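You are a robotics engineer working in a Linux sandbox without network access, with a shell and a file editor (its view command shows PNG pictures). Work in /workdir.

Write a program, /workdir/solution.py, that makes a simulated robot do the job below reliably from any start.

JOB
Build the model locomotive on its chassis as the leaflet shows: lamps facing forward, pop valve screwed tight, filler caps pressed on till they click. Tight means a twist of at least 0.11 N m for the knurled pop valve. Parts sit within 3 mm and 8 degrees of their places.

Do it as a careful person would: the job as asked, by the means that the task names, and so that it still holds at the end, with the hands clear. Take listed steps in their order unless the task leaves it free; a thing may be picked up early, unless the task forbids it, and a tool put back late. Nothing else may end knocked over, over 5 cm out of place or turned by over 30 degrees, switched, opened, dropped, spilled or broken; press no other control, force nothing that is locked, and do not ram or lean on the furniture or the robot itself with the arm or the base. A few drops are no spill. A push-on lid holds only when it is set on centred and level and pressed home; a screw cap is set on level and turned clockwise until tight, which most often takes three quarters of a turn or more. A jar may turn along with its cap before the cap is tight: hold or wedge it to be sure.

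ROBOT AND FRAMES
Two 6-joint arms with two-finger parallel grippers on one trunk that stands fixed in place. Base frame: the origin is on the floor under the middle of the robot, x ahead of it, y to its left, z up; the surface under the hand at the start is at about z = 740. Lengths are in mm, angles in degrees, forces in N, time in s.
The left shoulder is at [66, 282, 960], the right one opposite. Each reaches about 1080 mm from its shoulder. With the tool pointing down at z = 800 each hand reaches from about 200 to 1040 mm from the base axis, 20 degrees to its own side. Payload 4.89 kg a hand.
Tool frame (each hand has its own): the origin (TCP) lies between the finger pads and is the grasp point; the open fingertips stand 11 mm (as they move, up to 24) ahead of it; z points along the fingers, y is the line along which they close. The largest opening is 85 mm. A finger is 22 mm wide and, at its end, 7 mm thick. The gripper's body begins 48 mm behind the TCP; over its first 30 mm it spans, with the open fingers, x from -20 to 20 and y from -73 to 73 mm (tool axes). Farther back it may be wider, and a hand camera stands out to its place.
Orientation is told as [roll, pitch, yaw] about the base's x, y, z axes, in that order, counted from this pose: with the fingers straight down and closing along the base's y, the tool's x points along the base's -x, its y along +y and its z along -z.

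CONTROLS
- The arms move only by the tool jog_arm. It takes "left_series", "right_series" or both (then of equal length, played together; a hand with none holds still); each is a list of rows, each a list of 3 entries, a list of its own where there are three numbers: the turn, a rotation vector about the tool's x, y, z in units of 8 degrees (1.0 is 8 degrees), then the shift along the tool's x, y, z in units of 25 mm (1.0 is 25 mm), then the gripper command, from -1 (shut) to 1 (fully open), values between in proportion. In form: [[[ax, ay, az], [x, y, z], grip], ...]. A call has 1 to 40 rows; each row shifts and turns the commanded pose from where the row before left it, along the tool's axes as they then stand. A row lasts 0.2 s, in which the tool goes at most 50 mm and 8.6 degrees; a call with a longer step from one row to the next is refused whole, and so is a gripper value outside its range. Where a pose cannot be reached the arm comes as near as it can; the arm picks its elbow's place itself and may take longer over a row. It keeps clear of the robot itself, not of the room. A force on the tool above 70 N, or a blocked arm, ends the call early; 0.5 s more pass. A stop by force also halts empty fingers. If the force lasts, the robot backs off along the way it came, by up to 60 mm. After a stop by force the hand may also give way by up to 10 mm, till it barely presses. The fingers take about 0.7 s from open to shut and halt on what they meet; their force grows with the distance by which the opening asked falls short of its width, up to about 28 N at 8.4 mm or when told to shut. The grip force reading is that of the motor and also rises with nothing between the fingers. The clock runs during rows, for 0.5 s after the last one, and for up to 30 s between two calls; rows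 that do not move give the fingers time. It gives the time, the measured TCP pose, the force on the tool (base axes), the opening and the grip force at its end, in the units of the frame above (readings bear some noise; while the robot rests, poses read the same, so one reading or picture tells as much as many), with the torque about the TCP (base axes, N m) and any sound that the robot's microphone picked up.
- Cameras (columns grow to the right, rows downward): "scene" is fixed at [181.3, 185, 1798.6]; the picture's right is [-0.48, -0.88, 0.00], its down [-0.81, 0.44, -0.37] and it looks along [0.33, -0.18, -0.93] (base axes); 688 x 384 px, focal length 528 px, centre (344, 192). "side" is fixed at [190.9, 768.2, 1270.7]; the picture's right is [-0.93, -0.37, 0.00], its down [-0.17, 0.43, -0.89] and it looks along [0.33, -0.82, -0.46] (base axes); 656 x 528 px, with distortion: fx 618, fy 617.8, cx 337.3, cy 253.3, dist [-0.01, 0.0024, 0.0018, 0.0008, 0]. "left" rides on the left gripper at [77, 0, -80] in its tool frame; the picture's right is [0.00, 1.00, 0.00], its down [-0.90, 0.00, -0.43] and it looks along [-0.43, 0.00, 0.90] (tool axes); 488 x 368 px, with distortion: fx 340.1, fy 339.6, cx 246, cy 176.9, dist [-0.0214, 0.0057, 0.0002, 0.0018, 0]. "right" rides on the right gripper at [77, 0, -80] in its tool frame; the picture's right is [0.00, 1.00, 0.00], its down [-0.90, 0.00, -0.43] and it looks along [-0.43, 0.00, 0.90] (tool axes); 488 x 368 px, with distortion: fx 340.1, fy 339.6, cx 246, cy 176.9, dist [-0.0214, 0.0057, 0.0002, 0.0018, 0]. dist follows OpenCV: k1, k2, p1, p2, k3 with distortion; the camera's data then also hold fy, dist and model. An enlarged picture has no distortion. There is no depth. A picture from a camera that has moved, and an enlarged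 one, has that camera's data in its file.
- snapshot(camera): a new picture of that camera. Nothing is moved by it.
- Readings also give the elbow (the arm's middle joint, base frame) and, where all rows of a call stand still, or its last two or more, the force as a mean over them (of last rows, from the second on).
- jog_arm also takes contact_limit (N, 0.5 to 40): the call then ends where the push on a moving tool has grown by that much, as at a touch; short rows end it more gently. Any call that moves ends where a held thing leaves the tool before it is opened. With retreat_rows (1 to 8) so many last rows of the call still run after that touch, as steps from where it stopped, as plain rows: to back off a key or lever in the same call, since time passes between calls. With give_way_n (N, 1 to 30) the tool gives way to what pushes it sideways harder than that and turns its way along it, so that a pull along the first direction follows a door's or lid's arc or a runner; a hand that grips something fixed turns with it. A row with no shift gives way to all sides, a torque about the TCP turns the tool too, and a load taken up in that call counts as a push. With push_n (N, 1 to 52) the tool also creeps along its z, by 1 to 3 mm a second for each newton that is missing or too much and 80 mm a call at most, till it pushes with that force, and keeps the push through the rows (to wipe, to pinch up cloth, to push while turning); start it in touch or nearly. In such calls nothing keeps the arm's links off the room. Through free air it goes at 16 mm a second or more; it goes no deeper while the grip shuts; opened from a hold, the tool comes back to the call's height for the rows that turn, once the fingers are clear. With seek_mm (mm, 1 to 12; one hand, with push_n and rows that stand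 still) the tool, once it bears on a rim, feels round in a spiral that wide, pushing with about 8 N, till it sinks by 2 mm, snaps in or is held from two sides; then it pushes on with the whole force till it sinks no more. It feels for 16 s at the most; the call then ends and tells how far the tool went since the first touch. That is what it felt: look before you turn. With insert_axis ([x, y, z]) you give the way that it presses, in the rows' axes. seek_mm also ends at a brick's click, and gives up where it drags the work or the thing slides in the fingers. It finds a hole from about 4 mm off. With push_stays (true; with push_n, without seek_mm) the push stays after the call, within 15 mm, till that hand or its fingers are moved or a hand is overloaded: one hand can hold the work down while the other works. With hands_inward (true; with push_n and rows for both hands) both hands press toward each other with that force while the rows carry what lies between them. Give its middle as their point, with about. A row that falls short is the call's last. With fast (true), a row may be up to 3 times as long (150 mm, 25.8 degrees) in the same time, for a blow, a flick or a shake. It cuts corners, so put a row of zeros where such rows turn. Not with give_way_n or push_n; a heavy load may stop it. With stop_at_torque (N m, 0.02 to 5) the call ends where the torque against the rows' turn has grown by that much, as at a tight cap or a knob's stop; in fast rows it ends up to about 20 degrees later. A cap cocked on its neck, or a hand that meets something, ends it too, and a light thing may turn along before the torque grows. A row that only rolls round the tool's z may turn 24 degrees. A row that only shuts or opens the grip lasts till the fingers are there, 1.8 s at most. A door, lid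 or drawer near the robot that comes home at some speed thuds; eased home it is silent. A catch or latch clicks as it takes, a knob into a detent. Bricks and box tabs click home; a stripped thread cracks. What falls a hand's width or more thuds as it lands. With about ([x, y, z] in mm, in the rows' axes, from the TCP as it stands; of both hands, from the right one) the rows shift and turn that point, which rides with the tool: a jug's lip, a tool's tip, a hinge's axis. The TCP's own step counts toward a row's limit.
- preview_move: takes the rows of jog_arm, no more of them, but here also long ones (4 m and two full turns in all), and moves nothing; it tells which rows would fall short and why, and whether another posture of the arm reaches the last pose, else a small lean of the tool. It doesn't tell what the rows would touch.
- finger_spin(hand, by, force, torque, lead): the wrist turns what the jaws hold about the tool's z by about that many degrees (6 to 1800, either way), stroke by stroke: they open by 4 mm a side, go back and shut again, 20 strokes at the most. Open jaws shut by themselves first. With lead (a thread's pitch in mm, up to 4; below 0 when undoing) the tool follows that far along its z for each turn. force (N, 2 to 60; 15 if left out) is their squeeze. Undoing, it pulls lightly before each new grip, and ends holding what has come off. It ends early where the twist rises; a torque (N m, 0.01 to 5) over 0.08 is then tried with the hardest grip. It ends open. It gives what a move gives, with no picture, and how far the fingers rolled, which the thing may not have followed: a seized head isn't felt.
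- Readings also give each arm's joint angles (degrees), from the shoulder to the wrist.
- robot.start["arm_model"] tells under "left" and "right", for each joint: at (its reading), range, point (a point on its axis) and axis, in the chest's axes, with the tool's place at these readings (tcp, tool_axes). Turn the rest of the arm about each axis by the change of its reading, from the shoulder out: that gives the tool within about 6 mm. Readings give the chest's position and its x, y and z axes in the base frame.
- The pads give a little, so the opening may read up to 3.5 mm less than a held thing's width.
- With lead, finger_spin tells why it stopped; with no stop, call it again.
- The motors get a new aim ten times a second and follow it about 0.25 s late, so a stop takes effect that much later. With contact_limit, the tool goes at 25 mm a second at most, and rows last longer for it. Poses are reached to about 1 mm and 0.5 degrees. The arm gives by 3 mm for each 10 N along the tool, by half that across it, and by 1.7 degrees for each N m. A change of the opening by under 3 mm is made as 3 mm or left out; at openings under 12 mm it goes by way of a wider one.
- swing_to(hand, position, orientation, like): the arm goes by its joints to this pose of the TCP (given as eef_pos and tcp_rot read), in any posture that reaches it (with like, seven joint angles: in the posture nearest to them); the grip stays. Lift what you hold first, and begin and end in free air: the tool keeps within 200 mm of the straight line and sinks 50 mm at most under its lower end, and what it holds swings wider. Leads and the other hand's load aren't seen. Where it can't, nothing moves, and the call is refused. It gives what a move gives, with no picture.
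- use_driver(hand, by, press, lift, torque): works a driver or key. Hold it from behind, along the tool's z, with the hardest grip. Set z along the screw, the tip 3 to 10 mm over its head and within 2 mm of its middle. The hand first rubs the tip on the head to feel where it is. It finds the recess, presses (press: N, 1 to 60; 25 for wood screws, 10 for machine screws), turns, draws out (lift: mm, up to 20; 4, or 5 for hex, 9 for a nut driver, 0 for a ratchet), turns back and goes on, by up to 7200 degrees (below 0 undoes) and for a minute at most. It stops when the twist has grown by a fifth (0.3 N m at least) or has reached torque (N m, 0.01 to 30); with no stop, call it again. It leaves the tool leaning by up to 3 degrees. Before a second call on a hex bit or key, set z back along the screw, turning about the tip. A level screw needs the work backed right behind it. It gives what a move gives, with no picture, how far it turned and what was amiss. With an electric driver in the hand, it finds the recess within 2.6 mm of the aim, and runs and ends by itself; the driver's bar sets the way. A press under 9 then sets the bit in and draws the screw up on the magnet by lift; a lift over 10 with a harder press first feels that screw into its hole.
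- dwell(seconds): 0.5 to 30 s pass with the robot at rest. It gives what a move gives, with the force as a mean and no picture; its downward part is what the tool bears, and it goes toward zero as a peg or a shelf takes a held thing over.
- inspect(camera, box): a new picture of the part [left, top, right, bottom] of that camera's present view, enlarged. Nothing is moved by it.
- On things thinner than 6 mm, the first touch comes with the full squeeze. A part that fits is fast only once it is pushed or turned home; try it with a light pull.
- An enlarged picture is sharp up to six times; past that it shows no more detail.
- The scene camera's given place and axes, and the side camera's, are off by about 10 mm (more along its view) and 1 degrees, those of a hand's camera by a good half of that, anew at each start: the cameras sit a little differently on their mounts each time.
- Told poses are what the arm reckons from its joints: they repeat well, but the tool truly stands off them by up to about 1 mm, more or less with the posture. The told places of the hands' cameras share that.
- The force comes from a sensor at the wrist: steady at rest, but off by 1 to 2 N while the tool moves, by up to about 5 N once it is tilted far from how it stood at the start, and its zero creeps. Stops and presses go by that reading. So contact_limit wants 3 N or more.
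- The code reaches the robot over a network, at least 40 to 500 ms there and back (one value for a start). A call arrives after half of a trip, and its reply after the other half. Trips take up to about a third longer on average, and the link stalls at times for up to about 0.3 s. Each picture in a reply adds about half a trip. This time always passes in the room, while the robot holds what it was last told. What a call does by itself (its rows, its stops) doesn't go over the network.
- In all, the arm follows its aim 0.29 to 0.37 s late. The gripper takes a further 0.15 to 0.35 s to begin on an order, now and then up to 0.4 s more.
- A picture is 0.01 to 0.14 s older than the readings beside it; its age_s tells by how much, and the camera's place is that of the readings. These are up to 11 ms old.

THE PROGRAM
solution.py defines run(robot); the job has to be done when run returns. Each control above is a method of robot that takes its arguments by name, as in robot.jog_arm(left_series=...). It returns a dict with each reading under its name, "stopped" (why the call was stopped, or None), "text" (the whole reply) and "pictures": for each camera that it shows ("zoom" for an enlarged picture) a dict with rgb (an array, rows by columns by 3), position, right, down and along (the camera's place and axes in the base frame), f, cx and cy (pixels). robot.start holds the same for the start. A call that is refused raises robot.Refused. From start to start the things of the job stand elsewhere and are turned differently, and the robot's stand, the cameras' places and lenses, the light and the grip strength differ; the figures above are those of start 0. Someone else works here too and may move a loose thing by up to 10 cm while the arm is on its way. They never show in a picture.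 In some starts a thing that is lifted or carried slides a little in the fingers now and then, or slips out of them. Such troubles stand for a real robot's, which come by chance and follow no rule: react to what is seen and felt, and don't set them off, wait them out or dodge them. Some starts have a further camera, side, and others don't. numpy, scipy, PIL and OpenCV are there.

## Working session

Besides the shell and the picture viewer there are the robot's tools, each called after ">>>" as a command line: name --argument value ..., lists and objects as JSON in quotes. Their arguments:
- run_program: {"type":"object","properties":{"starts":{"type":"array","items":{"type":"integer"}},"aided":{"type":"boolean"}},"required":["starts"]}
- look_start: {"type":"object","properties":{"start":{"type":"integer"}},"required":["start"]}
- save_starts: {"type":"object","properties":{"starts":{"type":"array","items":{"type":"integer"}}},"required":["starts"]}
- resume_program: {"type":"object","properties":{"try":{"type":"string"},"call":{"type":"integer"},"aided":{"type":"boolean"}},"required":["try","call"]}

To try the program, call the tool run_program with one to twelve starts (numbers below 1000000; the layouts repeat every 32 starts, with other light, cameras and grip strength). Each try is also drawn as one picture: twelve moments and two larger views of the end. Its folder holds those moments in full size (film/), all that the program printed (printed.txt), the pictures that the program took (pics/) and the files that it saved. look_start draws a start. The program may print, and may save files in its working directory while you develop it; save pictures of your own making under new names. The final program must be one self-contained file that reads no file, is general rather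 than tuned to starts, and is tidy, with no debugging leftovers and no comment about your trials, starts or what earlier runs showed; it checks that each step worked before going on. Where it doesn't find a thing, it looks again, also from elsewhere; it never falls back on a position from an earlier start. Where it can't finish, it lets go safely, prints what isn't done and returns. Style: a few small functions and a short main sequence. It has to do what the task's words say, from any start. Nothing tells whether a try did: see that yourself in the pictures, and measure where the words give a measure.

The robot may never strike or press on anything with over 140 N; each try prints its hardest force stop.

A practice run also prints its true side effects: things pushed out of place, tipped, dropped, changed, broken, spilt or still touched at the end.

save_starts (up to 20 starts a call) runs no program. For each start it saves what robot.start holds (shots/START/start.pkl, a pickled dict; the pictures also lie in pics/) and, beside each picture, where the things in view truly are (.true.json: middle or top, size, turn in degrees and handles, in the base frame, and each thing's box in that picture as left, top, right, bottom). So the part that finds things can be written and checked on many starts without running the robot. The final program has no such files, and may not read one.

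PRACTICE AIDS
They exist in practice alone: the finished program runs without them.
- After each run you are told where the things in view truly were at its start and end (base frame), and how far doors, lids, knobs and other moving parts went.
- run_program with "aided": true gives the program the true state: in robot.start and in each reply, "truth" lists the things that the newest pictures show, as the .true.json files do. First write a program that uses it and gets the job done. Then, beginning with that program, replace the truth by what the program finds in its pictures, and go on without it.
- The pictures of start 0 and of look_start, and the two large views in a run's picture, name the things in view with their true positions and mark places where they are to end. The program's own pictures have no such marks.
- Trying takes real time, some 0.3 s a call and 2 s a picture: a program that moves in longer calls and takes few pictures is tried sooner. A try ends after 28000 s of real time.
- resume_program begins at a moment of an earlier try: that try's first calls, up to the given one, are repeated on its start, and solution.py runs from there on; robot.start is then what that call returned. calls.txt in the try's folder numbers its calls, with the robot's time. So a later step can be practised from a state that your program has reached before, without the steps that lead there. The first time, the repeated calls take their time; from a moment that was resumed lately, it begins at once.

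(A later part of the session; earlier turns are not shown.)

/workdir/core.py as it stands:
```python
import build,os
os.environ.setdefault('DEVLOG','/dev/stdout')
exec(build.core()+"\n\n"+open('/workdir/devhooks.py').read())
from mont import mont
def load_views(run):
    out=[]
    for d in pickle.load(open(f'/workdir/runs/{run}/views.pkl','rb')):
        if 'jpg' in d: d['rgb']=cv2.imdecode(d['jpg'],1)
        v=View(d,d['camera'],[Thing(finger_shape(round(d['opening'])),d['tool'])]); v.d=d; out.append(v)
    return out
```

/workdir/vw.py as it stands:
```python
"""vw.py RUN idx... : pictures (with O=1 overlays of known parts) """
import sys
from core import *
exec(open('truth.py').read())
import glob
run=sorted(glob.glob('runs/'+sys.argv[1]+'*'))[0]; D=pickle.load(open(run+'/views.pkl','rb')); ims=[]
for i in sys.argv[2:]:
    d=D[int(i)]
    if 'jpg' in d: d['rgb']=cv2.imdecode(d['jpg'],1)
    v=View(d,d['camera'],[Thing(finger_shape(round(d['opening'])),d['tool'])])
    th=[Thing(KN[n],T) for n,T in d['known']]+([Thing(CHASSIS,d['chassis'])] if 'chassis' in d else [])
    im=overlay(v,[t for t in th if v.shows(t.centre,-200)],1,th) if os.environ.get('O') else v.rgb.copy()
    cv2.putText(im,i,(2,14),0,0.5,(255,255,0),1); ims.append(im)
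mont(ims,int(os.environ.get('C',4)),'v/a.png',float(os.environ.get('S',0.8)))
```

>>> run_program --starts '[27,28,29,30,31]'

```text
start 27: the program ran to its end; ended at 1780 s after 901 calls; force stops 0; side effects: none; picture: runs/038_start27/film.png
truly, at the start (base frame, mm): side tank middle [413.0, 382.0, 758.0], turned 40.0 degrees; side tank middle [298.0, 261.0, 752.0], turned -110.0 degrees; green boiler middle [616.0, 273.0, 785.0], turned -59.0 degrees; black smokebox middle [564.0, -228.0, 786.0], turned -33.0 degrees; smokebox door middle [435.0, -68.0, 768.0], turned -155.0 degrees; copper capped chimney middle [429.0, -444.0, 763.0], turned -95.0 degrees; brass dome middle [510.0, -441.0, 755.0], turned 9.0 degrees; red gas tank middle [424.0, -164.0, 771.0], turned 92.0 degrees; cab front middle [483.0, 192.0, 797.0], turned -90.0 degrees; coal bunker middle [483.0, 277.0, 797.0], turned -90.0 degrees; cab roof middle [579.0, -348.0, 757.0], turned -70.0 degrees; front buffer middle [349.0, -259.0, 757.0], turned 82.0 degrees; white head lamp middle [389.0, 44.0, 761.0], turned 121.0 degrees; front buffer middle [350.0, -13.0, 756.0], turned 162.0 degrees; white head lamp middle [348.0, -169.0, 761.0], turned -156.0 degrees; tank filler cap middle [450.0, 0.0, 755.0], turned 33.0 degrees
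truly, at the end (base frame, mm): side tank middle [492.0, -29.0, 839.0], turned -90.0 degrees; side tank middle [570.0, -29.0, 839.0], turned -90.0 degrees; green boiler middle [530.0, -34.0, 857.0], turned -90.0 degrees; black smokebox middle [530.0, -110.0, 858.0], turned -90.0 degrees; smokebox door middle [530.0, -131.0, 855.0], turned -91.0 degrees; copper capped chimney middle [530.0, -110.0, 906.0], turned -57.0 degrees; brass dome middle [531.0, -56.0, 895.0], turned 149.0 degrees; red gas tank middle [531.0, 54.0, 843.0], turned 56.0 degrees; cab front middle [530.0, 31.0, 869.0], turned -90.0 degrees; coal bunker middle [530.0, 81.0, 869.0], turned -90.0 degrees; cab roof middle [531.0, 52.0, 919.0], turned -90.0 degrees; front buffer middle [562.0, -152.0, 807.0], turned -90.0 degrees; white head lamp middle [489.0, -141.0, 833.0], turned -90.0 degrees; front buffer middle [498.0, -152.0, 807.0], turned -92.0 degrees; white head lamp middle [572.0, -141.0, 833.0], turned -90.0 degrees; tank filler cap middle [569.0, -29.0, 859.0], turned 87.0 degrees
Setback: something lies under the pop valve.
The locomotive is built.

start 28: the program ran to its end; ended at 1593 s after 856 calls; force stops 0; side effects: none; picture: runs/038_start28/film.png
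truly, at the start (base frame, mm): side tank middle [476.0, 370.0, 763.0], turned -76.0 degrees; side tank middle [459.0, 127.0, 767.0], turned -12.0 degrees; green boiler middle [646.0, 302.0, 785.0], turned -88.0 degrees; black smokebox middle [627.0, -212.0, 786.0], turned 13.0 degrees; smokebox door middle [530.0, -258.0, 777.0], turned -90.0 degrees; copper capped chimney middle [707.0, -315.0, 763.0], turned 116.0 degrees; brass dome middle [561.0, -318.0, 764.0], turned -85.0 degrees; red gas tank middle [458.0, -180.0, 771.0], turned -104.0 degrees; cab front middle [533.0, 192.0, 797.0], turned -90.0 degrees; coal bunker middle [533.0, 277.0, 797.0], turned -90.0 degrees; cab roof middle [426.0, -426.0, 754.0], turned 121.0 degrees; front buffer middle [404.0, -262.0, 757.0], turned 125.0 degrees; white head lamp middle [397.0, 36.0, 761.0], turned 60.0 degrees; front buffer middle [403.0, -55.0, 756.0], turned -174.0 degrees; white head lamp middle [437.0, 24.0, 761.0], turned -69.0 degrees; tank filler cap middle [485.0, 52.0, 755.0], turned -90.0 degrees
truly, at the end (base frame, mm): side tank middle [542.0, -30.0, 839.0], turned 90.0 degrees; side tank middle [619.0, -30.0, 839.0], turned -90.0 degrees; green boiler middle [580.0, -35.0, 857.0], turned -89.0 degrees; black smokebox middle [581.0, -111.0, 858.0], turned -90.0 degrees; smokebox door middle [581.0, -131.0, 854.0], turned -90.0 degrees; copper capped chimney middle [580.0, -111.0, 906.0], turned -33.0 degrees; brass dome middle [581.0, -57.0, 895.0], turned 9.0 degrees; red gas tank middle [581.0, 53.0, 843.0], turned -118.0 degrees; cab front middle [580.0, 30.0, 869.0], turned -90.0 degrees; coal bunker middle [581.0, 81.0, 869.0], turned -90.0 degrees; cab roof middle [581.0, 51.0, 919.0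], turned 90.0 degrees; front buffer middle [548.0, -152.0, 807.0], turned -90.0 degrees; white head lamp middle [540.0, -142.0, 833.0], turned -90.0 degrees; front buffer middle [612.0, -152.0, 807.0], turned -92.0 degrees; white head lamp middle [622.0, -142.0, 833.0], turned -90.0 degrees; tank filler cap middle [542.0, -30.0, 858.0], turned -172.0 degrees
Setback: the buffer has left the fingers.
The locomotive is built.

start 29: the program ran to its end; ended at 1764 s after 874 calls; force stops 0; side effects: none; picture: runs/038_start29/film.png
truly, at the start (base frame, mm): side tank middle [391.0, 264.0, 763.0], turned -45.0 degrees; side tank middle [308.0, -114.0, 752.0], turned 79.0 degrees; green boiler middle [584.0, 171.0, 785.0], turned -82.0 degrees; black smokebox middle [600.0, -314.0, 786.0], turned -28.0 degrees; smokebox door middle [513.0, -303.0, 768.0], turned -139.0 degrees; copper capped chimney middle [488.0, -486.0, 772.0], turned -112.0 degrees; brass dome middle [617.0, -478.0, 764.0], turned -60.0 degrees; red gas tank middle [406.0, -232.0, 771.0], turned -10.0 degrees; cab front middle [483.0, 92.0, 797.0], turned -90.0 degrees; coal bunker middle [483.0, 177.0, 797.0], turned -90.0 degrees; cab roof middle [367.0, -443.0, 761.0], turned -73.0 degrees; front buffer middle [349.0, -293.0, 756.0], turned -180.0 degrees; white head lamp middle [356.0, -349.0, 761.0], turned -27.0 degrees; front buffer middle [416.0, -365.0, 757.0], turned 83.0 degrees; white head lamp middle [356.0, -203.0, 761.0], turned -126.0 degrees; tank filler cap middle [434.0, -116.0, 755.0], turned -160.0 degrees
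truly, at the end (base frame, mm): side tank middle [491.0, -129.0, 839.0], turned 90.0 degrees; side tank middle [569.0, -129.0, 839.0], turned -90.0 degrees; green boiler middle [530.0, -134.0, 857.0], turned -90.0 degrees; black smokebox middle [530.0, -210.0, 858.0], turned -90.0 degrees; smokebox door middle [530.0, -230.0, 855.0], turned -90.0 degrees; copper capped chimney middle [530.0, -210.0, 906.0], turned -86.0 degrees; brass dome middle [530.0, -156.0, 895.0], turned -80.0 degrees; red gas tank middle [530.0, -46.0, 843.0], turned 31.0 degrees; cab front middle [530.0, -69.0, 869.0], turned -90.0 degrees; coal bunker middle [530.0, -18.0, 869.0], turned -90.0 degrees; cab roof middle [529.0, -46.0, 919.0], turned -90.0 degrees; front buffer middle [498.0, -252.0, 807.0], turned -91.0 degrees; white head lamp middle [489.0, -241.0, 833.0], turned -90.0 degrees; front buffer middle [562.0, -251.0, 807.0], turned -90.0 degrees; white head lamp middle [571.0, -241.0, 833.0], turned -90.0 degrees; tank filler cap middle [569.0, -129.0, 858.0], turned 116.0 degrees
The locomotive is built.

start 30: the program ran to its end; ended at 1857 s after 875 calls; force stops 0; side effects: none; picture: runs/038_start30/film.png
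truly, at the start (base frame, mm): side tank middle [354.0, 286.0, 767.0], turned -89.0 degrees; side tank middle [409.0, 125.0, 767.0], turned 125.0 degrees; green boiler middle [449.0, 405.0, 776.0], turned 153.0 degrees; black smokebox middle [600.0, -218.0, 786.0], turned -123.0 degrees; smokebox door middle [322.0, -164.0, 760.0], turned -120.0 degrees; copper capped chimney middle [507.0, -270.0, 772.0], turned -42.0 degrees; brass dome middle [617.0, -429.0, 755.0], turned 79.0 degrees; red gas tank middle [310.0, -241.0, 751.0], turned -91.0 degrees; cab front middle [483.0, 192.0, 797.0], turned -90.0 degrees; coal bunker middle [483.0, 277.0, 797.0], turned -90.0 degrees; cab roof middle [408.0, -404.0, 757.0], turned -159.0 degrees; front buffer middle [634.0, -37.0, 755.0], turned -49.0 degrees; white head lamp middle [563.0, 137.0, 761.0], turned 65.0 degrees; front buffer middle [613.0, 50.0, 756.0], turned -2.0 degrees; white head lamp middle [354.0, -61.0, 761.0], turned -155.0 degrees; tank filler cap middle [477.0, 140.0, 755.0], turned 117.0 degrees
truly, at the end (base frame, mm): side tank middle [492.0, -30.0, 839.0], turned 90.0 degrees; side tank middle [570.0, -30.0, 839.0], turned 90.0 degrees; green boiler middle [530.0, -35.0, 857.0], turned -91.0 degrees; black smokebox middle [531.0, -111.0, 858.0], turned -90.0 degrees; smokebox door middle [531.0, -130.0, 855.0], turned -90.0 degrees; copper capped chimney middle [531.0, -110.0, 906.0], turned 145.0 degrees; brass dome middle [530.0, -57.0, 895.0], turned 59.0 degrees; red gas tank middle [531.0, 53.0, 843.0], turned -79.0 degrees; cab front middle [531.0, 30.0, 869.0], turned -90.0 degrees; coal bunker middle [530.0, 81.0, 869.0], turned -90.0 degrees; cab roof middle [531.0, 52.0,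 919.0], turned 90.0 degrees; front buffer middle [498.0, -152.0, 807.0], turned -89.0 degrees; white head lamp middle [489.0, -142.0, 833.0], turned -91.0 degrees; front buffer middle [563.0, -152.0, 807.0], turned -89.0 degrees; white head lamp middle [572.0, -142.0, 833.0], turned -90.0 degrees; tank filler cap middle [492.0, -30.0, 858.0], turned 62.0 degrees
Setback: no free way for the hand.
The locomotive is built.

start 31: the program ran to its end; ended at 1985 s after 1112 calls; force stops 0; side effects: none; picture: runs/038_start31/film.png
truly, at the start (base frame, mm): side tank middle [369.0, 313.0, 767.0], turned 95.0 degrees; side tank middle [418.0, 123.0, 767.0], turned 140.0 degrees; green boiler middle [593.0, 232.0, 785.0], turned -90.0 degrees; black smokebox middle [416.0, -133.0, 786.0], turned -45.0 degrees; smokebox door middle [480.0, -258.0, 777.0], turned -90.0 degrees; copper capped chimney middle [347.0, -433.0, 763.0], turned -161.0 degrees; brass dome middle [564.0, -276.0, 764.0], turned 163.0 degrees; red gas tank middle [498.0, -209.0, 771.0], turned 149.0 degrees; cab front middle [483.0, 192.0, 797.0], turned -90.0 degrees; coal bunker middle [483.0, 277.0, 797.0], turned -90.0 degrees; cab roof middle [423.0, -338.0, 765.0], turned -90.0 degrees; front buffer middle [412.0, -256.0, 756.0], turned 161.0 degrees; white head lamp middle [315.0, -5.0, 748.0], turned -102.0 degrees; front buffer middle [347.0, -156.0, 756.0], turned -33.0 degrees; white head lamp middle [356.0, 32.0, 761.0], turned 150.0 degrees; tank filler cap middle [435.0, 52.0, 755.0], turned -90.0 degrees
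truly, at the end (base frame, mm): side tank middle [491.0, -30.0, 839.0], turned -90.0 degrees; side tank middle [569.0, -30.0, 839.0], turned -90.0 degrees; green boiler middle [530.0, -36.0, 857.0], turned -90.0 degrees; black smokebox middle [530.0, -111.0, 858.0], turned -90.0 degrees; smokebox door middle [530.0, -132.0, 855.0], turned -90.0 degrees; copper capped chimney middle [530.0, -111.0, 906.0], turned -164.0 degrees; brass dome middle [530.0, -57.0, 895.0], turned 177.0 degrees; red gas tank middle [531.0, 53.0, 843.0], turned -169.0 degrees; cab front middle [530.0, 29.0, 869.0], turned 90.0 degrees; coal bunker middle [531.0, 80.0, 869.0], turned -90.0 degrees; cab roof middle [530.0, 52.0, 919.0], turned -90.0 degrees; front buffer middle [562.0, -153.0, 807.0], turned -91.0 degrees; white head lamp middle [489.0, -142.0, 833.0], turned -90.0 degrees; front buffer middle [498.0, -153.0, 807.0], turned -90.0 degrees; white head lamp middle [571.0, -142.0, 833.0], turned -90.0 degrees; tank filler cap middle [491.0, -30.0, 858.0], turned -138.0 degrees
Setback: the chimney has left the fingers.
Setback: the smokebox door has left the fingers.
Setback: something is in the way of the coal bunker.
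Not set down yet: the coal bunker has left the fingers.
Setback: something is in the way of the cab front.
Not set down yet: something lies under the cab front.
Not set down yet: something lies under the cab front.
Not set down yet: something lies under the cab front.
Not set down yet: something lies under the cab front.
Setback: something is in the way of the lamp.
Not set down yet: something lies under the lamp.
Not set down yet: something lies under the lamp.
Not set down yet: something lies under the lamp.
Not set down yet: something lies under the lamp.
The locomotive is built.
```

```bash
cd /workdir; python3 build.py dev; cat src/85_handling.py
```

```text
2481 lines
# ---------------------------------------------------------------- handling parts

def grasp(bench, plan, part):
    """Closes the fingers on the part; returns the pose at which they found it."""
    hand, kind = plan.hand, part.shape
    LOG("  plan", hand.side, "cost", plan.cost, "w", plan.width, "grip", plan.grip[:3, 3], "leans", [angle_between((T @ plan.grip)[:3, 2], -Z).round() for T in (plan.start, plan.end)])
    hand.tried.append(plan.start @ plan.grip)
    make_way_for(bench, hand)
    ready_fingers(bench, hand, plan.opening)
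    tool = plan.start @ plan.grip
    above = way_out(bench, hand, tool, -tool[:3, 2], 30)
    travel(bench, hand, advanced(above, -8))
    hand.slide(above, 4.0)
    start = last_look(bench, hand, part) @ plan.start
    tool = start @ plan.grip
    hand.slide(advanced(tool, -20), 8.0)
    if not hand.slide(tool, 5.0, contact_limit=6):
        if np.linalg.norm((hand.pose - tool)[:3, 3]) > 2:
            raise Setback(f"the fingers met something on their way to the {kind.name}")
        hand.slide(advanced(hand.pose, -2))
    hand.set_fingers(0)
    LOG("  gripped", kind.name, "opening", hand.opening, "of", plan.width, "miss", P6(inverse(tool) @ hand.pose), "F", hand.force)
    if not -plan.slack < hand.opening - plan.width < 2:
        raise Setback(f"the fingers did not close on the {kind.name}")
    return start


def is_plugged_in(bench, part):
    """Whether the part's shank sticks in a hole, be it in a holder or in the model."""
    tip = apply(part.pose, [(1.5 - part.shape.depth) * Z])
    return part.shape in (DOOR, BUFFER) and any(thing.distance(tip)[0] < 0 for thing in bench.things(part))


def take(bench, plan, part):
    """Grips the part and lifts it clear."""
    hand, kind, start = plan.hand, part.shape, grasp(bench, plan, part)
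    hand.load, hand.width = (part, centred_between_fingers(inverse(hand.pose) @ start, plan.grip)), hand.opening
    if is_plugged_in(bench, part):
        LOG("  plugged in")
        hand.slide(shifted(hand.pose, (kind.depth + 4) * start[:3, 2]), 4.0)
    low, pull = hand.pose, 5 + 1.5 * kind.weight + min(len(hand.tried), 8)
    if not hand.slide(way_out(bench, hand, low, Z, 12), 5.0, contact_limit=pull):
        hand.slide(low, 4.0)
        let_go(bench, hand)
        raise Setback(f"the {kind.name} is caught on something")
    LOG("  lifted", kind.name, hand.force, "limit", pull)


def last_look(bench, hand, part):
    """Makes sure that the part still lies under the fingers; returns the small motion that corrects its pose."""
    view, others = hand.view(apply(part.pose, part.shape.hull)), bench.things(part)
    T = fit_edges(part.shape, part.pose, [view], others, prior=leeway([1.5, 1.5, 0.3], [0.5, 0.5, 1.5]))
    support, count = edge_support(part.shape, T, [view], others)
    LOG("  last look", view.index, support, count, P6(T @ inverse(part.pose))[3:], apply(T, part.shape.centre) - part.centre)
    if count > 25 and support < 0.3:
        raise Setback(f"the {part.shape.name} is no longer where it was")
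    motion, part.pose = T @ inverse(part.pose), T
    return motion


def centred_between_fingers(held, grip):
    """The fingers square a part to themselves as they close."""
    closing = held[:3, :3] @ grip[:3, 1]
    squared = pose(O, aligning(closing, Y)) @ held
    return shifted(squared, -apply(squared, grip[:3, 3])[1] * Y)


def check_grip(bench, hand):
    """Looks how the part sits in the fingers, for it may have slid. The greater the slide, the clearer it has to show."""
    part, axes = hand.load[0], hand.pose[:3, :3]
    view, others = hand.view(apply(part.pose, part.shape.hull)), bench.things(part)
    sinking, pads = unit(axes[2, 1] * axes[:, 1] - Z), apply(hand.pose, (tip_reach(hand.opening) - 6) * Z)

    def belief(T):
        motion = T @ inverse(part.pose)
        return (even_support(part.shape, T, view, others) - np.linalg.norm(turn_vector(motion)) / 130
                - np.linalg.norm(apply(motion, pads) - pads) / 45)

    fits = [fit_edges(part.shape, part.pose, [view], others, prior=leeway([0.5, 0.15, 0.5], [0.7, 1.5, 0.7], axes))]
    if belief(fits[0]) < 0.55:
        prior = leeway([4, 0.15, 0.7], [0.7, 8, 0.7], np.c_[sinking, axes[:, 1], np.cross(sinking, axes[:, 1])])
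        fits += [fit_edges(part.shape, nudged(part.pose, np.r_[way * sinking, angle * axes[:, 1]], pads), [view], others,
                           prior=prior) for way, angle in grid((0, 3, 7), range(-24, 25, 6))]
    T = max(fits, key=belief)
    LOG("  in hand", view.index, belief(fits[0]), belief(T), (apply(T, part.shape.centre) - part.centre) @ axes, turn_vector(T @ inverse(part.pose)) @ axes)
    if belief(T) > 0.25:
        hand.load, part.pose = (part, inverse(hand.pose) @ T), T


def carry_over(bench, hand, end, way, height):
    """Brings the held part to this height over its place, and makes sure that the hand can follow it down."""
    part, above = hand.load[0], way_out(bench, hand, hand.holding_at(end), way, height + 8)
    travel(bench, hand, shifted(above, 6 * way))
    hand.slide(above, 3.0)
    check_grip(bench, hand)
    if hand_room(hand.side, hand.holding_at(end), hand.opening, bench.things(part)) < -1:
        raise Setback(f"the {part.shape.name} has slid too far in the fingers")


def let_go(bench, hand, way=Z):
    """Opens the fingers and backs the hand out into free air."""
    hand.load = None
    hand.set_fingers(opened(hand.opening))
    back = -hand.pose[:3, 2]

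    def roominess(direction):
        tools = [shifted(hand.pose, far * direction) for far in (3, 7, 12, 18, 26, 40)]
        return sum(min(spare_room(bench, hand, tool), 2.5) for tool in tools)

    direction = max((back, way, Z, unit(back + way), unit(back + Z)), key=roominess)
    hand.slide(way_out(bench, hand, hand.pose, direction, 30), 6.0)


def set_down(bench, hand, end):
    """Lowers the held part on to the mat and lets it go."""
    carry_over(bench, hand, end, Z, 4)
    hand.slide(hand.holding_at(shifted(end, 6 * Z)), 5.0, contact_limit=5)
    hand.slide(hand.holding_at(shifted(end, -6 * Z)), 2.0, contact_limit=3)
    if hand.load[0].pose[2, 3] > end[2, 3] + 10:
        raise Setback(f"something lies under the {hand.load[0].shape.name}")
    let_go(bench, hand)


def put_aside(bench, hand):
    """Sets the held part down on a free spot, turned as near as can be to the way it is held."""
    part = hand.load[0]
    spot, things = free_spot(bench, hand, part, part.centre - 250 * Y * MIRROR[hand.side]), bench.things(part)
    up = part.pose[2, :3]
    rest = min((rest @ twin for rest in part.shape.rests for twin in part.shape.twins), key=lambda T: -T[2, :3] @ up)
    hanging = pose(O, part.pose[:3, :3]) @ pose(-part.shape.centre)
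    ends = [pose(spot + lift * Z, turn(Z, yaw)) @ T for lift in (0, 5, 10, 20) for yaw in range(0, 360, 30)
            for T in (rest, shifted(hanging, -apply(hanging, part.shape.hull)[:, 2].min() * Z))]

    def merit(end):
        tool = hand.holding_at(end)
        return (9 * is_vacant(bench, part, end) + min(hand_room(hand.side, tool, hand.opening + 6, things), 1)
                + 0.5 * (joints_for(hand.side, tool)[1] > 6))

    set_down(bench, hand, max(ends, key=merit))


def tip_up(bench, bunker):
    """Stands up a bunker that lies on its face, rolling it over its lower edge by its stub; tells whether it did."""
    edge, rise = apply(bunker.pose, BUNKER.hull[:, 0].min() * X), turn_vector(aligning(bunker.pose[:3, 2], Z))
    arc = [nudged(bunker.pose, np.r_[O, share * rise], edge) for share in np.linspace(0, 1, 31)]
    grips = grips_from(BUNKER, BUNKER.pinches[-1:])
    plan = best_plan(bench, bunker, replace(grips, levers=0 * grips.levers), arc[-1:])
    if plan:
        correction = grasp(bench, plan, bunker) @ inverse(plan.start)
        plan.hand.play([correction @ T @ plan.grip for T in arc])
        bunker.pose = correction @ plan.end
        let_go(bench, plan.hand)
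    return bool(plan)


def rearrange(bench, part, most=np.inf):
    """Moves a part to where it lies handier, if that costs no more than so much; tells whether it did."""
    if part.shape is BUNKER and part.pose[2, 0] > 0.9:
        return tip_up(bench, part)
    plan = plan_setting_down(bench, part)
    if not plan or plan.cost > most:
        return False
    take(bench, plan, part)
    set_down(bench, plan.hand, plan.end)
    bench.moves += 1
    return True


def ways_to_open_ground(bench, part):
    """Short level shifts of the part, first those that give it most room and lead away from the mat's rim."""
    inward = (np.mean(MAT_SPANS[1]) - apply(inverse(bench.frame), part.centre)[1]) * bench.frame[:3, 1]

    def merit(way):
        spaces = [gaps(shifted(part.pose, share * way + 3 * Z), balls_of(part.shape), standing_things(bench, part), 30.0)
                  for share in (0.3, 0.6, 1, 1.5)]
        roominess = sum(space.mean() + 2 * min(space.min(), 0) for space in spaces)
        return roominess + way @ inward / 800 + 2 * bench.rng.random()

    return sorted(36 * spokes(Z, 24), key=merit, reverse=True)[:16]


def shove(bench, part):
    """Pushes a part toward open ground with the shut fingers, set behind it as low as there is room for."""
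    middle, heights = apply(part.pose, part.shape.balance), apply(part.pose, part.shape.hull)[:, 2]
    heights, others = heights.min() + np.linspace(2, 0.75 * np.ptp(heights), 5), bench.things(part)
    hands = sorted(bench.hands, key=lambda hand: MIRROR[hand.side][1] * middle[1])
    for way, height, yaw in product(ways_to_open_ground(bench, part), heights, range(0, 360, 90)):
        tool = pose(at(*middle[:2], height + tip_reach(0)), turn(Z, yaw + np.degrees(np.arctan2(way[1], way[0]))) @ DOWN)
        backed = [shifted(tool, -back * unit(way)) for back in range(0, 120, 2)]
        tool = next((T for T in backed if room(T, hand_balls(0), [part], 3.0) > 1.5), tool)
        stages = np.array([shifted(tool, offset) for offset in (O, way, 15 * Z, 40 * Z, way + 40 * Z)])
        for hand in hands if tool is not backed[0] else ():
            if joints_for(hand.side, stages)[1].min() > 3 and all(hand_room(hand.side, T, 0, others) > 1 for T in stages):
                LOG("  shove", part.shape.name, way, height - heights[0], yaw)
                make_way_for(bench, hand)
                ready_fingers(bench, hand, 0)
                travel(bench, hand, way_out(bench, hand, tool, Z, 15))
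                if hand.slide(tool, 5.0, contact_limit=6):
                    hand.slide(shifted(tool, way), 4.0, contact_limit=15)
                part.pose = shifted(part.pose, (hand.pose - tool)[:3, 3] * [1, 1, 0])
                hand.slide(shifted(hand.pose, 4 * (Z - unit(way))))
                hand.slide(way_out(bench, hand, hand.pose, Z, 30), 6.0)
                return
    raise Setback(f"the {part.shape.name} cannot be got at where it lies")


def clear_round(bench, part):
    """Moves away the nearest neighbour that hems the part in, or else the part itself."""
    def gap(other):
        return room(part.pose, balls_of(part.shape), [other], 60.0)

    for other in sorted((other for other in bench.loose if other is not part and gap(other) < 60), key=gap):
        if not examine(bench, other):
            return bench.lose(other)
        if rearrange(bench, other):
            return None
    return shove(bench, part)


def recover(bench):
    """Leaves both hands empty and in free air."""
    for hand in bench.hands:
        for _ in range(4):
            try:
                if hand.holds:
                    hand.slide(way_out(bench, hand, hand.pose, Z, 0), 5.0, contact_limit=10)
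                    wriggle_free(bench, hand)
                    put_aside(bench, hand)
            except Setback as setback:
                print(f"Not set down yet: {setback}.")
        if hand.load:
            bench.lose(hand.load[0])
        if hand.load or spare_room(bench, hand, hand.pose) < 9:
            let_go(bench, hand)
        wriggle_free(bench, hand)
```

>>> run_program --starts '[31,27,30]'

```text
start 31: the program ran to its end; ended at 1773 s after 1011 calls; force stops 0; side effects: none; picture: runs/039_start31/film.png
truly, at the start (base frame, mm): side tank middle [369.0, 313.0, 767.0], turned 95.0 degrees; side tank middle [418.0, 123.0, 767.0], turned 140.0 degrees; green boiler middle [593.0, 232.0, 785.0], turned -90.0 degrees; black smokebox middle [416.0, -133.0, 786.0], turned -45.0 degrees; smokebox door middle [480.0, -258.0, 777.0], turned -90.0 degrees; copper capped chimney middle [347.0, -433.0, 763.0], turned -161.0 degrees; brass dome middle [564.0, -276.0, 764.0], turned 163.0 degrees; red gas tank middle [498.0, -209.0, 771.0], turned 149.0 degrees; cab front middle [483.0, 192.0, 797.0], turned -90.0 degrees; coal bunker middle [483.0, 277.0, 797.0], turned -90.0 degrees; cab roof middle [423.0, -338.0, 765.0], turned -90.0 degrees; front buffer middle [412.0, -256.0, 756.0], turned 161.0 degrees; white head lamp middle [315.0, -5.0, 748.0], turned -102.0 degrees; front buffer middle [347.0, -156.0, 756.0], turned -33.0 degrees; white head lamp middle [356.0, 32.0, 761.0], turned 150.0 degrees; tank filler cap middle [435.0, 52.0, 755.0], turned -90.0 degrees
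truly, at the end (base frame, mm): side tank middle [492.0, -30.0, 839.0], turned -90.0 degrees; side tank middle [570.0, -30.0, 839.0], turned -90.0 degrees; green boiler middle [531.0, -35.0, 857.0], turned -90.0 degrees; black smokebox middle [531.0, -111.0, 858.0], turned -90.0 degrees; smokebox door middle [531.0, -131.0, 854.0], turned -90.0 degrees; copper capped chimney middle [531.0, -111.0, 906.0], turned -118.0 degrees; brass dome middle [531.0, -57.0, 895.0], turned -16.0 degrees; red gas tank middle [531.0, 53.0, 843.0], turned 162.0 degrees; cab front middle [531.0, 30.0, 869.0], turned -90.0 degrees; coal bunker middle [530.0, 81.0, 869.0], turned -90.0 degrees; cab roof middle [531.0, 52.0, 919.0], turned -90.0 degrees; front buffer middle [562.0, -152.0, 807.0], turned -90.0 degrees; white head lamp middle [490.0, -142.0, 833.0], turned -90.0 degrees; front buffer middle [499.0, -152.0, 807.0], turned -88.0 degrees; white head lamp middle [572.0, -142.0, 833.0], turned -90.0 degrees; tank filler cap middle [492.0, -30.0, 858.0], turned -125.0 degrees
Setback: the boiler has left the fingers.
Setback: something is in the way of the gas tank.
Not set down yet: something lies under the gas tank.
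Not set down yet: something lies under the gas tank.
Not set down yet: something lies under the gas tank.
Not set down yet: something lies under the gas tank.
Setback: the cab roof has left the fingers.
Setback: the buffer has left the fingers.
The locomotive is built.

start 27: the program ran to its end; ended at 2025 s after 1077 calls; force stops 0; side effects: none; picture: runs/039_start27/film.png
truly, at the start (base frame, mm): side tank middle [413.0, 382.0, 758.0], turned 40.0 degrees; side tank middle [298.0, 261.0, 752.0], turned -110.0 degrees; green boiler middle [616.0, 273.0, 785.0], turned -59.0 degrees; black smokebox middle [564.0, -228.0, 786.0], turned -33.0 degrees; smokebox door middle [435.0, -68.0, 768.0], turned -155.0 degrees; copper capped chimney middle [429.0, -444.0, 763.0], turned -95.0 degrees; brass dome middle [510.0, -441.0, 755.0], turned 9.0 degrees; red gas tank middle [424.0, -164.0, 771.0], turned 92.0 degrees; cab front middle [483.0, 192.0, 797.0], turned -90.0 degrees; coal bunker middle [483.0, 277.0, 797.0], turned -90.0 degrees; cab roof middle [579.0, -348.0, 757.0], turned -70.0 degrees; front buffer middle [349.0, -259.0, 757.0], turned 82.0 degrees; white head lamp middle [389.0, 44.0, 761.0], turned 121.0 degrees; front buffer middle [350.0, -13.0, 756.0], turned 162.0 degrees; white head lamp middle [348.0, -169.0, 761.0], turned -156.0 degrees; tank filler cap middle [450.0, 0.0, 755.0], turned 33.0 degrees
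truly, at the end (base frame, mm): side tank middle [492.0, -30.0, 839.0], turned -90.0 degrees; side tank middle [569.0, -30.0, 839.0], turned -90.0 degrees; green boiler middle [531.0, -35.0, 857.0], turned -89.0 degrees; black smokebox middle [530.0, -111.0, 858.0], turned -90.0 degrees; smokebox door middle [530.0, -131.0, 855.0], turned -90.0 degrees; copper capped chimney middle [530.0, -111.0, 906.0], turned -67.0 degrees; brass dome middle [531.0, -57.0, 895.0], turned -25.0 degrees; red gas tank middle [530.0, 53.0, 843.0], turned 38.0 degrees; cab front middle [531.0, 30.0, 869.0], turned -90.0 degrees; coal bunker middle [530.0, 81.0, 869.0], turned -90.0 degrees; cab roof middle [531.0, 52.0, 919.0], turned -90.0 degrees; front buffer middle [562.0, -153.0, 807.0], turned -91.0 degrees; white head lamp middle [489.0, -142.0, 833.0], turned -90.0 degrees; front buffer middle [499.0, -152.0, 807.0], turned -90.0 degrees; white head lamp middle [572.0, -142.0, 833.0], turned -90.0 degrees; tank filler cap middle [569.0, -30.0, 858.0], turned -27.0 degrees
Setback: the cab roof has left the fingers.
The locomotive is built.

start 30: the program ran to its end; ended at 1818 s after 867 calls; force stops 0; side effects: none; picture: runs/039_start30/film.png
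truly, at the start (base frame, mm): side tank middle [354.0, 286.0, 767.0], turned -89.0 degrees; side tank middle [409.0, 125.0, 767.0], turned 125.0 degrees; green boiler middle [449.0, 405.0, 776.0], turned 153.0 degrees; black smokebox middle [600.0, -218.0, 786.0], turned -123.0 degrees; smokebox door middle [322.0, -164.0, 760.0], turned -120.0 degrees; copper capped chimney middle [507.0, -270.0, 772.0], turned -42.0 degrees; brass dome middle [617.0, -429.0, 755.0], turned 79.0 degrees; red gas tank middle [310.0, -241.0, 751.0], turned -91.0 degrees; cab front middle [483.0, 192.0, 797.0], turned -90.0 degrees; coal bunker middle [483.0, 277.0, 797.0], turned -90.0 degrees; cab roof middle [408.0, -404.0, 757.0], turned -159.0 degrees; front buffer middle [634.0, -37.0, 755.0], turned -49.0 degrees; white head lamp middle [563.0, 137.0, 761.0], turned 65.0 degrees; front buffer middle [613.0, 50.0, 756.0], turned -2.0 degrees; white head lamp middle [354.0, -61.0, 761.0], turned -155.0 degrees; tank filler cap middle [477.0, 140.0, 755.0], turned 117.0 degrees
truly, at the end (base frame, mm): side tank middle [491.0, -30.0, 839.0], turned 90.0 degrees; side tank middle [569.0, -30.0, 839.0], turned 90.0 degrees; green boiler middle [530.0, -35.0, 857.0], turned -89.0 degrees; black smokebox middle [530.0, -111.0, 858.0], turned -89.0 degrees; smokebox door middle [530.0, -131.0, 855.0], turned -89.0 degrees; copper capped chimney middle [530.0, -111.0, 906.0], turned 93.0 degrees; brass dome middle [530.0, -57.0, 895.0], turned -21.0 degrees; red gas tank middle [530.0, 53.0, 843.0], turned -78.0 degrees; cab front middle [531.0, 30.0, 869.0], turned -90.0 degrees; coal bunker middle [530.0, 81.0, 869.0], turned -90.0 degrees; cab roof middle [530.0, 52.0,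 919.0], turned 90.0 degrees; front buffer middle [562.0, -152.0, 807.0], turned -90.0 degrees; white head lamp middle [489.0, -142.0, 833.0], turned -90.0 degrees; front buffer middle [498.0, -152.0, 807.0], turned -90.0 degrees; white head lamp middle [571.0, -142.0, 833.0], turned -90.0 degrees; tank filler cap middle [491.0, -30.0, 858.0], turned 25.0 degrees
The locomotive is built.
```

```bash
cd /workdir; n=$(grep -n "SETBACK something is in the way" runs/039_start31/log.txt | head -1 | cut -d: -f1); sed -n "$((n-10)),$((n+26))p" runs/039_start31/log.txt | cut -c1-175; cat src/50_hand.py
```

```text
[ 756 1002 #532]   examined gas tank right 141 0.74 0.96 0.0 [ 0.7 -0.1  0.4  0.8 -0.7 -2.8]
[ 757 1002 #532]   plan right cost 1.04 w 22.0 grip [-0.   0.  31.3] leans [np.float64(0.0), np.float64(0.0)]
[ 761 1010 #537]   last look 142 0.74 172 [ 0.08 -0.03  0.  ] [-0.   -0.19 -0.04]
[ 763 1015 #540]   gripped gas tank opening 21.6 of 22.0 miss [ 0.39  0.02  0.35 -0.16 -0.22  0.08] F [-0.4 -0.8  1.7]
[ 764 1016 #541]   lifted gas tank [ 0.1 -0.7  0.2] limit 6.54
[ 776 1028 #545]   in hand 143 0.32 0.32 [-0.11  0.   -0.09] [-0.    0.24 -0.  ]
[ 778 1028 #546]   chassis 144 0.89 91 [ 0.16  0.01 -0.  ] [ 0.25  0.29 -0.    0.   -0.    0.02]
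[ 780 1030 #547]    < jog_arm {'contact_limit': 5} {'stopped': "stopped in row 2 (right hand): the force on the tool changed by as much as was asked; the commanded pose now li
[ 781 1032 #548]    < jog_arm {'contact_limit': 4} {'stopped': "stopped in row 3 (right hand): the force on the tool changed by as much as was asked; the commanded pose now li
[ 781 1032 #548]     touch [-0.02  0.14 18.65 -0.26 -0.05  0.02] F [ 0.3 -0.6  2.1] op 21.6
[ 781 1032 #548] SETBACK something is in the way of the gas tank 
[ 801 1050 #554]   in hand 145 0.22 0.22 [-0.06 -0.   -0.04] [ 0.07 -0.   -0.  ]
[ 803 1052 #555]    < jog_arm {'contact_limit': 5} {'stopped': "stopped in row 2 (right hand): the force on the tool changed by as much as was asked; the commanded pose now li
[ 804 1053 #556]    < jog_arm {'contact_limit': 3} {'stopped': "stopped in row 3 (right hand): the force on the tool changed by as much as was asked; the commanded pose now li
[ 814 1058 #561]   in hand 146 0.19 0.22 [ 0.04 -0.01  2.62] [ 0.13  0.91 -0.  ]
[ 816 1060 #562]    < jog_arm {'contact_limit': 5} {'stopped': "stopped in row 2 (right hand): the force on the tool changed by as much as was asked; the commanded pose now li
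[ 817 1062 #563]    < jog_arm {'contact_limit': 3} {'stopped': "stopped in row 3 (right hand): the force on the tool changed by as much as was asked; the commanded pose now li
[ 823 1066 #568]   in hand 147 0.18 0.23 [0.08 0.   2.88] [ 0.01  2.39 -0.  ]
[ 825 1068 #569]    < jog_arm {'contact_limit': 5} {'stopped': "stopped in row 2 (right hand): the force on the tool changed by as much as was asked; the commanded pose now li
[ 826 1069 #570]    < jog_arm {'contact_limit': 3} {'stopped': "stopped in row 3 (right hand): the force on the tool changed by as much as was asked; the commanded pose now li
[ 831 1074 #575]   in hand 148 0.18 0.21 [-1.14 -0.01 -2.18] [ 0.03 -1.51  0.  ]
[ 832 1076 #576]    < jog_arm {'contact_limit': 5} {'stopped': "stopped in row 2 (right hand): the force on the tool changed by as much as was asked; the commanded pose now li
[ 833 1077 #577]    < jog_arm {'contact_limit': 3} {'stopped': "stopped in row 3 (right hand): the force on the tool changed by as much as was asked; the commanded pose now li
[ 835 1080 #579] ===== gas tank
[ 840 1090 #586]   chassis anew 149 [0.88 0.88 0.88] [-0.14 -0.26  0.    0.    0.    0.  ] [ 0.11  0.03 -0.    0.   -0.    0.02]
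[ 845 1098 #592]   examined gas tank right 152 0.13 -1.0 0.0 [ 5.9 -5.8 -3.  -4.3  1.6 -6.2]
[ 853 1109 #604]   moved? buffer 0.45 137
[ 853 1109 #604]   moved? cab roof 0.29 562
[ 855 1109 #604]   survey 0.66 cab roof 0.78 0.87 [ 309. -107.  -64.   -0.    0.  180.]
[ 856 1109 #604]   survey 0.66 gas tank 0.79 0.98 [321.  78. -61.  72. -65.  65.]
[ 856 1109 #604]   survey 0.66 buffer 0.83 0.57 [ 228. -120.  -66.   66.   54.  -91.]
[ 862 1120 #610]   examined gas tank right 162 0.74 0.98 0.0 [-0.3  0.4  0.4  0.3  0.5  1.6]
[ 862 1120 #610]   plan right cost 3.53 w 22.0 grip [17.68  0.   34.58] leans [np.float64(30.0), np.float64(60.0)]
[ 865 1127 #615]   last look 163 0.88 171 [ 0.   -0.02 -0.03] [0.47 0.03 0.01]
[ 867 1131 #618]   gripped gas tank opening 21.6 of 22.0 miss [ 0.39 -0.6  -0.89  0.21 -0.07 -0.15] F [-0.5 -2.4  2.1]
[ 868 1132 #619]   lifted gas tank [-0.3 -2.4  0.6] limit 8.54
[ 880 1148 #624]   in hand 164 0.71 0.71 [0.07 0.09 0.04] [ 0.11 -0.15  0.19]
class Setback(Exception):
    """Something did not go as planned."""


class DeadEnd(Exception):
    """The job cannot be finished."""


class Hand:
    """One arm with its gripper and camera."""

    def __init__(self, robot, side):
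        self.robot, self.side = robot, side
        self.lens = robot.start["pictures"][side]
        self.lens_error, self.zoom_error, self.bias = pose(), 1.0, O      # found by calibrate()
        self.cast = None                                        # the mat's shade in this camera
        self.skews = []                                         # told places of the camera less those of the tool
        self.load = None                                        # the held part and its pose in the tool's frame
        self.width = 0.0                                        # the opening at which it was gripped
        self.tried = []                                         # tool poses of the grips that came to nothing
        self.clicked = False
        self.note(robot.start)
        self.asked = min(self.opening, OPEN)

    def note(self, reply):
        rotation = Rotation.from_euler("xyz", reply[f"{self.side}_tcp_rot"], degrees=True).as_matrix() @ DOWN
        self.reading = pose(reply[f"{self.side}_eef_pos"], rotation)
        self.pose = shifted(self.reading, self.bias + np.mean(self.skews or [O], axis=0))
        self.opening, self.force = reply[f"{self.side}_opening"], np.array(reply[f"{self.side}_contact_force"])
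        self.clicked |= "snap" in str(reply.get("heard"))
        if self.load:
            self.load[0].pose = self.pose @ self.load[1]
        return reply

    @property
    def holds(self):
        return self.load is not None and self.opening > max(self.width - 5, self.width / 2)

    def holding_at(self, place):
        """The tool's pose that brings the held part to this place."""
        return place @ inverse(self.load[1])

    @property
    def mount(self):
        return CAMERA_MOUNT @ self.lens_error

    @property
    def joints(self):
        return joints_for(self.side, self.pose)[0]

    def rows(self, tools):
        steps = [inverse(a) @ b for a, b in zip([self.pose, *tools], tools)]
        grip = float(np.clip(2 * self.asked / OPEN - 1, -1, 1))
        return [[(turn_vector(step) / 8).tolist(), (step[:3, 3] / 25).tolist(), grip] for step in steps]

    def reaches(self, tools):
        return "fall short" not in self.robot.preview_move(**{f"{self.side}_series": self.rows(tools)})["text"]

    def play(self, tools, **options):
        """Leads the tool through the poses, one row each; returns the last reply."""
        rows = self.rows(tools)
        for first in range(0, len(rows), 40):
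            reply = self.note(self.robot.jog_arm(**{f"{self.side}_series": rows[first:first + 40]}, **options))
            if self.load and not self.holds:
                raise Setback(f"the {self.load[0].shape.name} has left the fingers")
            if reply["stopped"]:
                break
        return reply

    def slide(self, target, step=10.0, **options):
        """Goes straight to a pose nearby; tells whether nothing stopped it."""
        return not self.play(between(self.pose, target, step), **options)["stopped"]

    def set_fingers(self, opening):
        self.asked = opening
        self.play([self.pose])

    def push(self, direction, force, rows=5, **options):
        """Presses along a direction given in the base frame."""
        axis = (self.pose[:3, :3].T @ direction).tolist()
        return self.play([self.pose] * rows, push_n=force, insert_axis=axis, **options)

    def view(self, points=None):
        """A picture from the hand's camera, enlarged round the points."""
        size = np.array(self.lens["rgb"].shape[1::-1])
        if points is None:
            return self.view_of(0 * size, size)
        pixels = View(self.lens, self.pose @ self.mount).project(points)
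        half = size / 2 * np.clip(((np.ptp(pixels, axis=0) + 24) / size).max(), 1 / 5, 1)
        middle = np.clip((pixels.min(0) + pixels.max(0)) / 2, half, size - half)
        return self.view_of(middle - half, middle + half)

    def quarters(self):
        half = np.array(self.lens["rgb"].shape[1::-1]) / 2
        return [self.view_of(corner, corner + half) for corner in half * grid((0, 1), (0, 1))]

    def view_of(self, low, high):
        corners = np.r_[low, high].round().astype(int).tolist()
        picture = self.robot.inspect(camera=self.side, box=corners)["pictures"]["zoom"]
        told = told_pose(picture)
        self.skews.append(told[:3, 3] - apply(self.reading, CAMERA_MOUNT[:3, 3]))
        self.pose = shifted(told, self.bias) @ inverse(CAMERA_MOUNT)
        picture = {**picture, "f": picture["f"] * self.zoom_error}
        return View(picture, self.pose @ self.mount, [Thing(finger_shape(round(self.opening)), self.pose)])


def told_pose(picture):
    u, _, vt = np.linalg.svd(np.c_[picture["right"], picture["down"], picture["along"]])
    return pose(picture["position"], u @ vt)


def between(start, end, step, degrees=6.0):
    """Evenly spaced poses that lead from one pose to another."""
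    shift, rotation = end[:3, 3] - start[:3, 3], turn_vector(end @ inverse(start))
    count = int(max(np.linalg.norm(shift) / step, np.linalg.norm(rotation) / degrees)) + 1
    return [nudged(start, np.r_[shift, rotation] * k / count, start[:3, 3]) for k in range(1, count + 1)]
```

```bash
cd /workdir; export OMP_NUM_THREADS=1 OPENBLAS_NUM_THREADS=1 DEVLOG=/tmp/x.log; O=1 C=4 S=0.75 python3 vw.py 039_start31 142 143 145 146 147 148 162 164; grep "in hand" runs/039_start31/log.txt | cut -c17-100 | head -40
```

```text
   in hand 47 0.52 0.73 [-0.66 -0.05  2.55] [-0.15 -0.32 -0.33]
   in hand 54 0.61 0.61 [ 0.04 -0.06  0.02] [-0.27 -0.01 -0.28]
   in hand 61 0.7 0.7 [0.16 0.01 0.21] [0.01 0.08 0.  ]
   in hand 70 0.69 0.69 [-0.03  0.02  0.05] [-0.02 -0.13 -0.  ]
   in hand 92 0.78 0.78 [0.13 0.03 0.17] [ 0.02 -0.15  0.12]
   in hand 99 0.67 0.67 [-0.03  0.05  0.07] [-0.03 -0.08  0.09]
   in hand 106 0.82 0.82 [0.17 0.02 0.16] [ 0.04 -0.28  0.01]
   in hand 113 0.7 0.7 [0.11 0.09 0.04] [-0.18  0.23 -0.  ]
   in hand 120 0.7 0.7 [-0.24  0.06 -0.1 ] [ 0.07  0.04 -0.04]
   in hand 124 0.63 0.63 [0.19 0.02 0.18] [-0.01 -0.37 -0.  ]
   in hand 134 0.71 0.71 [-0.2   0.02 -0.21] [ 0.02 -0.07  0.09]
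   in hand 143 0.32 0.32 [-0.11  0.   -0.09] [-0.    0.24 -0.  ]
   in hand 145 0.22 0.22 [-0.06 -0.   -0.04] [ 0.07 -0.   -0.  ]
   in hand 146 0.19 0.22 [ 0.04 -0.01  2.62] [ 0.13  0.91 -0.  ]
   in hand 147 0.18 0.23 [0.08 0.   2.88] [ 0.01  2.39 -0.  ]
   in hand 148 0.18 0.21 [-1.14 -0.01 -2.18] [ 0.03 -1.51  0.  ]
   in hand 164 0.71 0.71 [0.07 0.09 0.04] [ 0.11 -0.15  0.19]
   in hand 171 0.67 0.67 [ 0.01  0.01 -0.02] [-0.15  0.1   0.09]
   in hand 178 0.73 0.73 [-0.01 -0.01 -0.01] [-0.29  0.04  0.05]
   in hand 198 0.56 0.56 [0.2  0.02 0.13] [-0.12  0.07  0.01]
   in hand 205 0.7 0.7 [0.09 0.02 0.1 ] [0.   0.75 0.05]
   in hand 227 0.46 0.49 [-0.28  0.05  0.53] [-0.   -3.8  -0.02]
   in hand 236 0.75 0.75 [0.2  0.01 0.1 ] [ 0.01 -0.1   0.02]
   in hand 243 0.76 0.76 [0.04 0.06 0.06] [ 0.09 -0.3   0.1 ]
   in hand 247 0.63 0.63 [-0.09 -0.01 -0.06] [ 0.08  0.02 -0.09]
```

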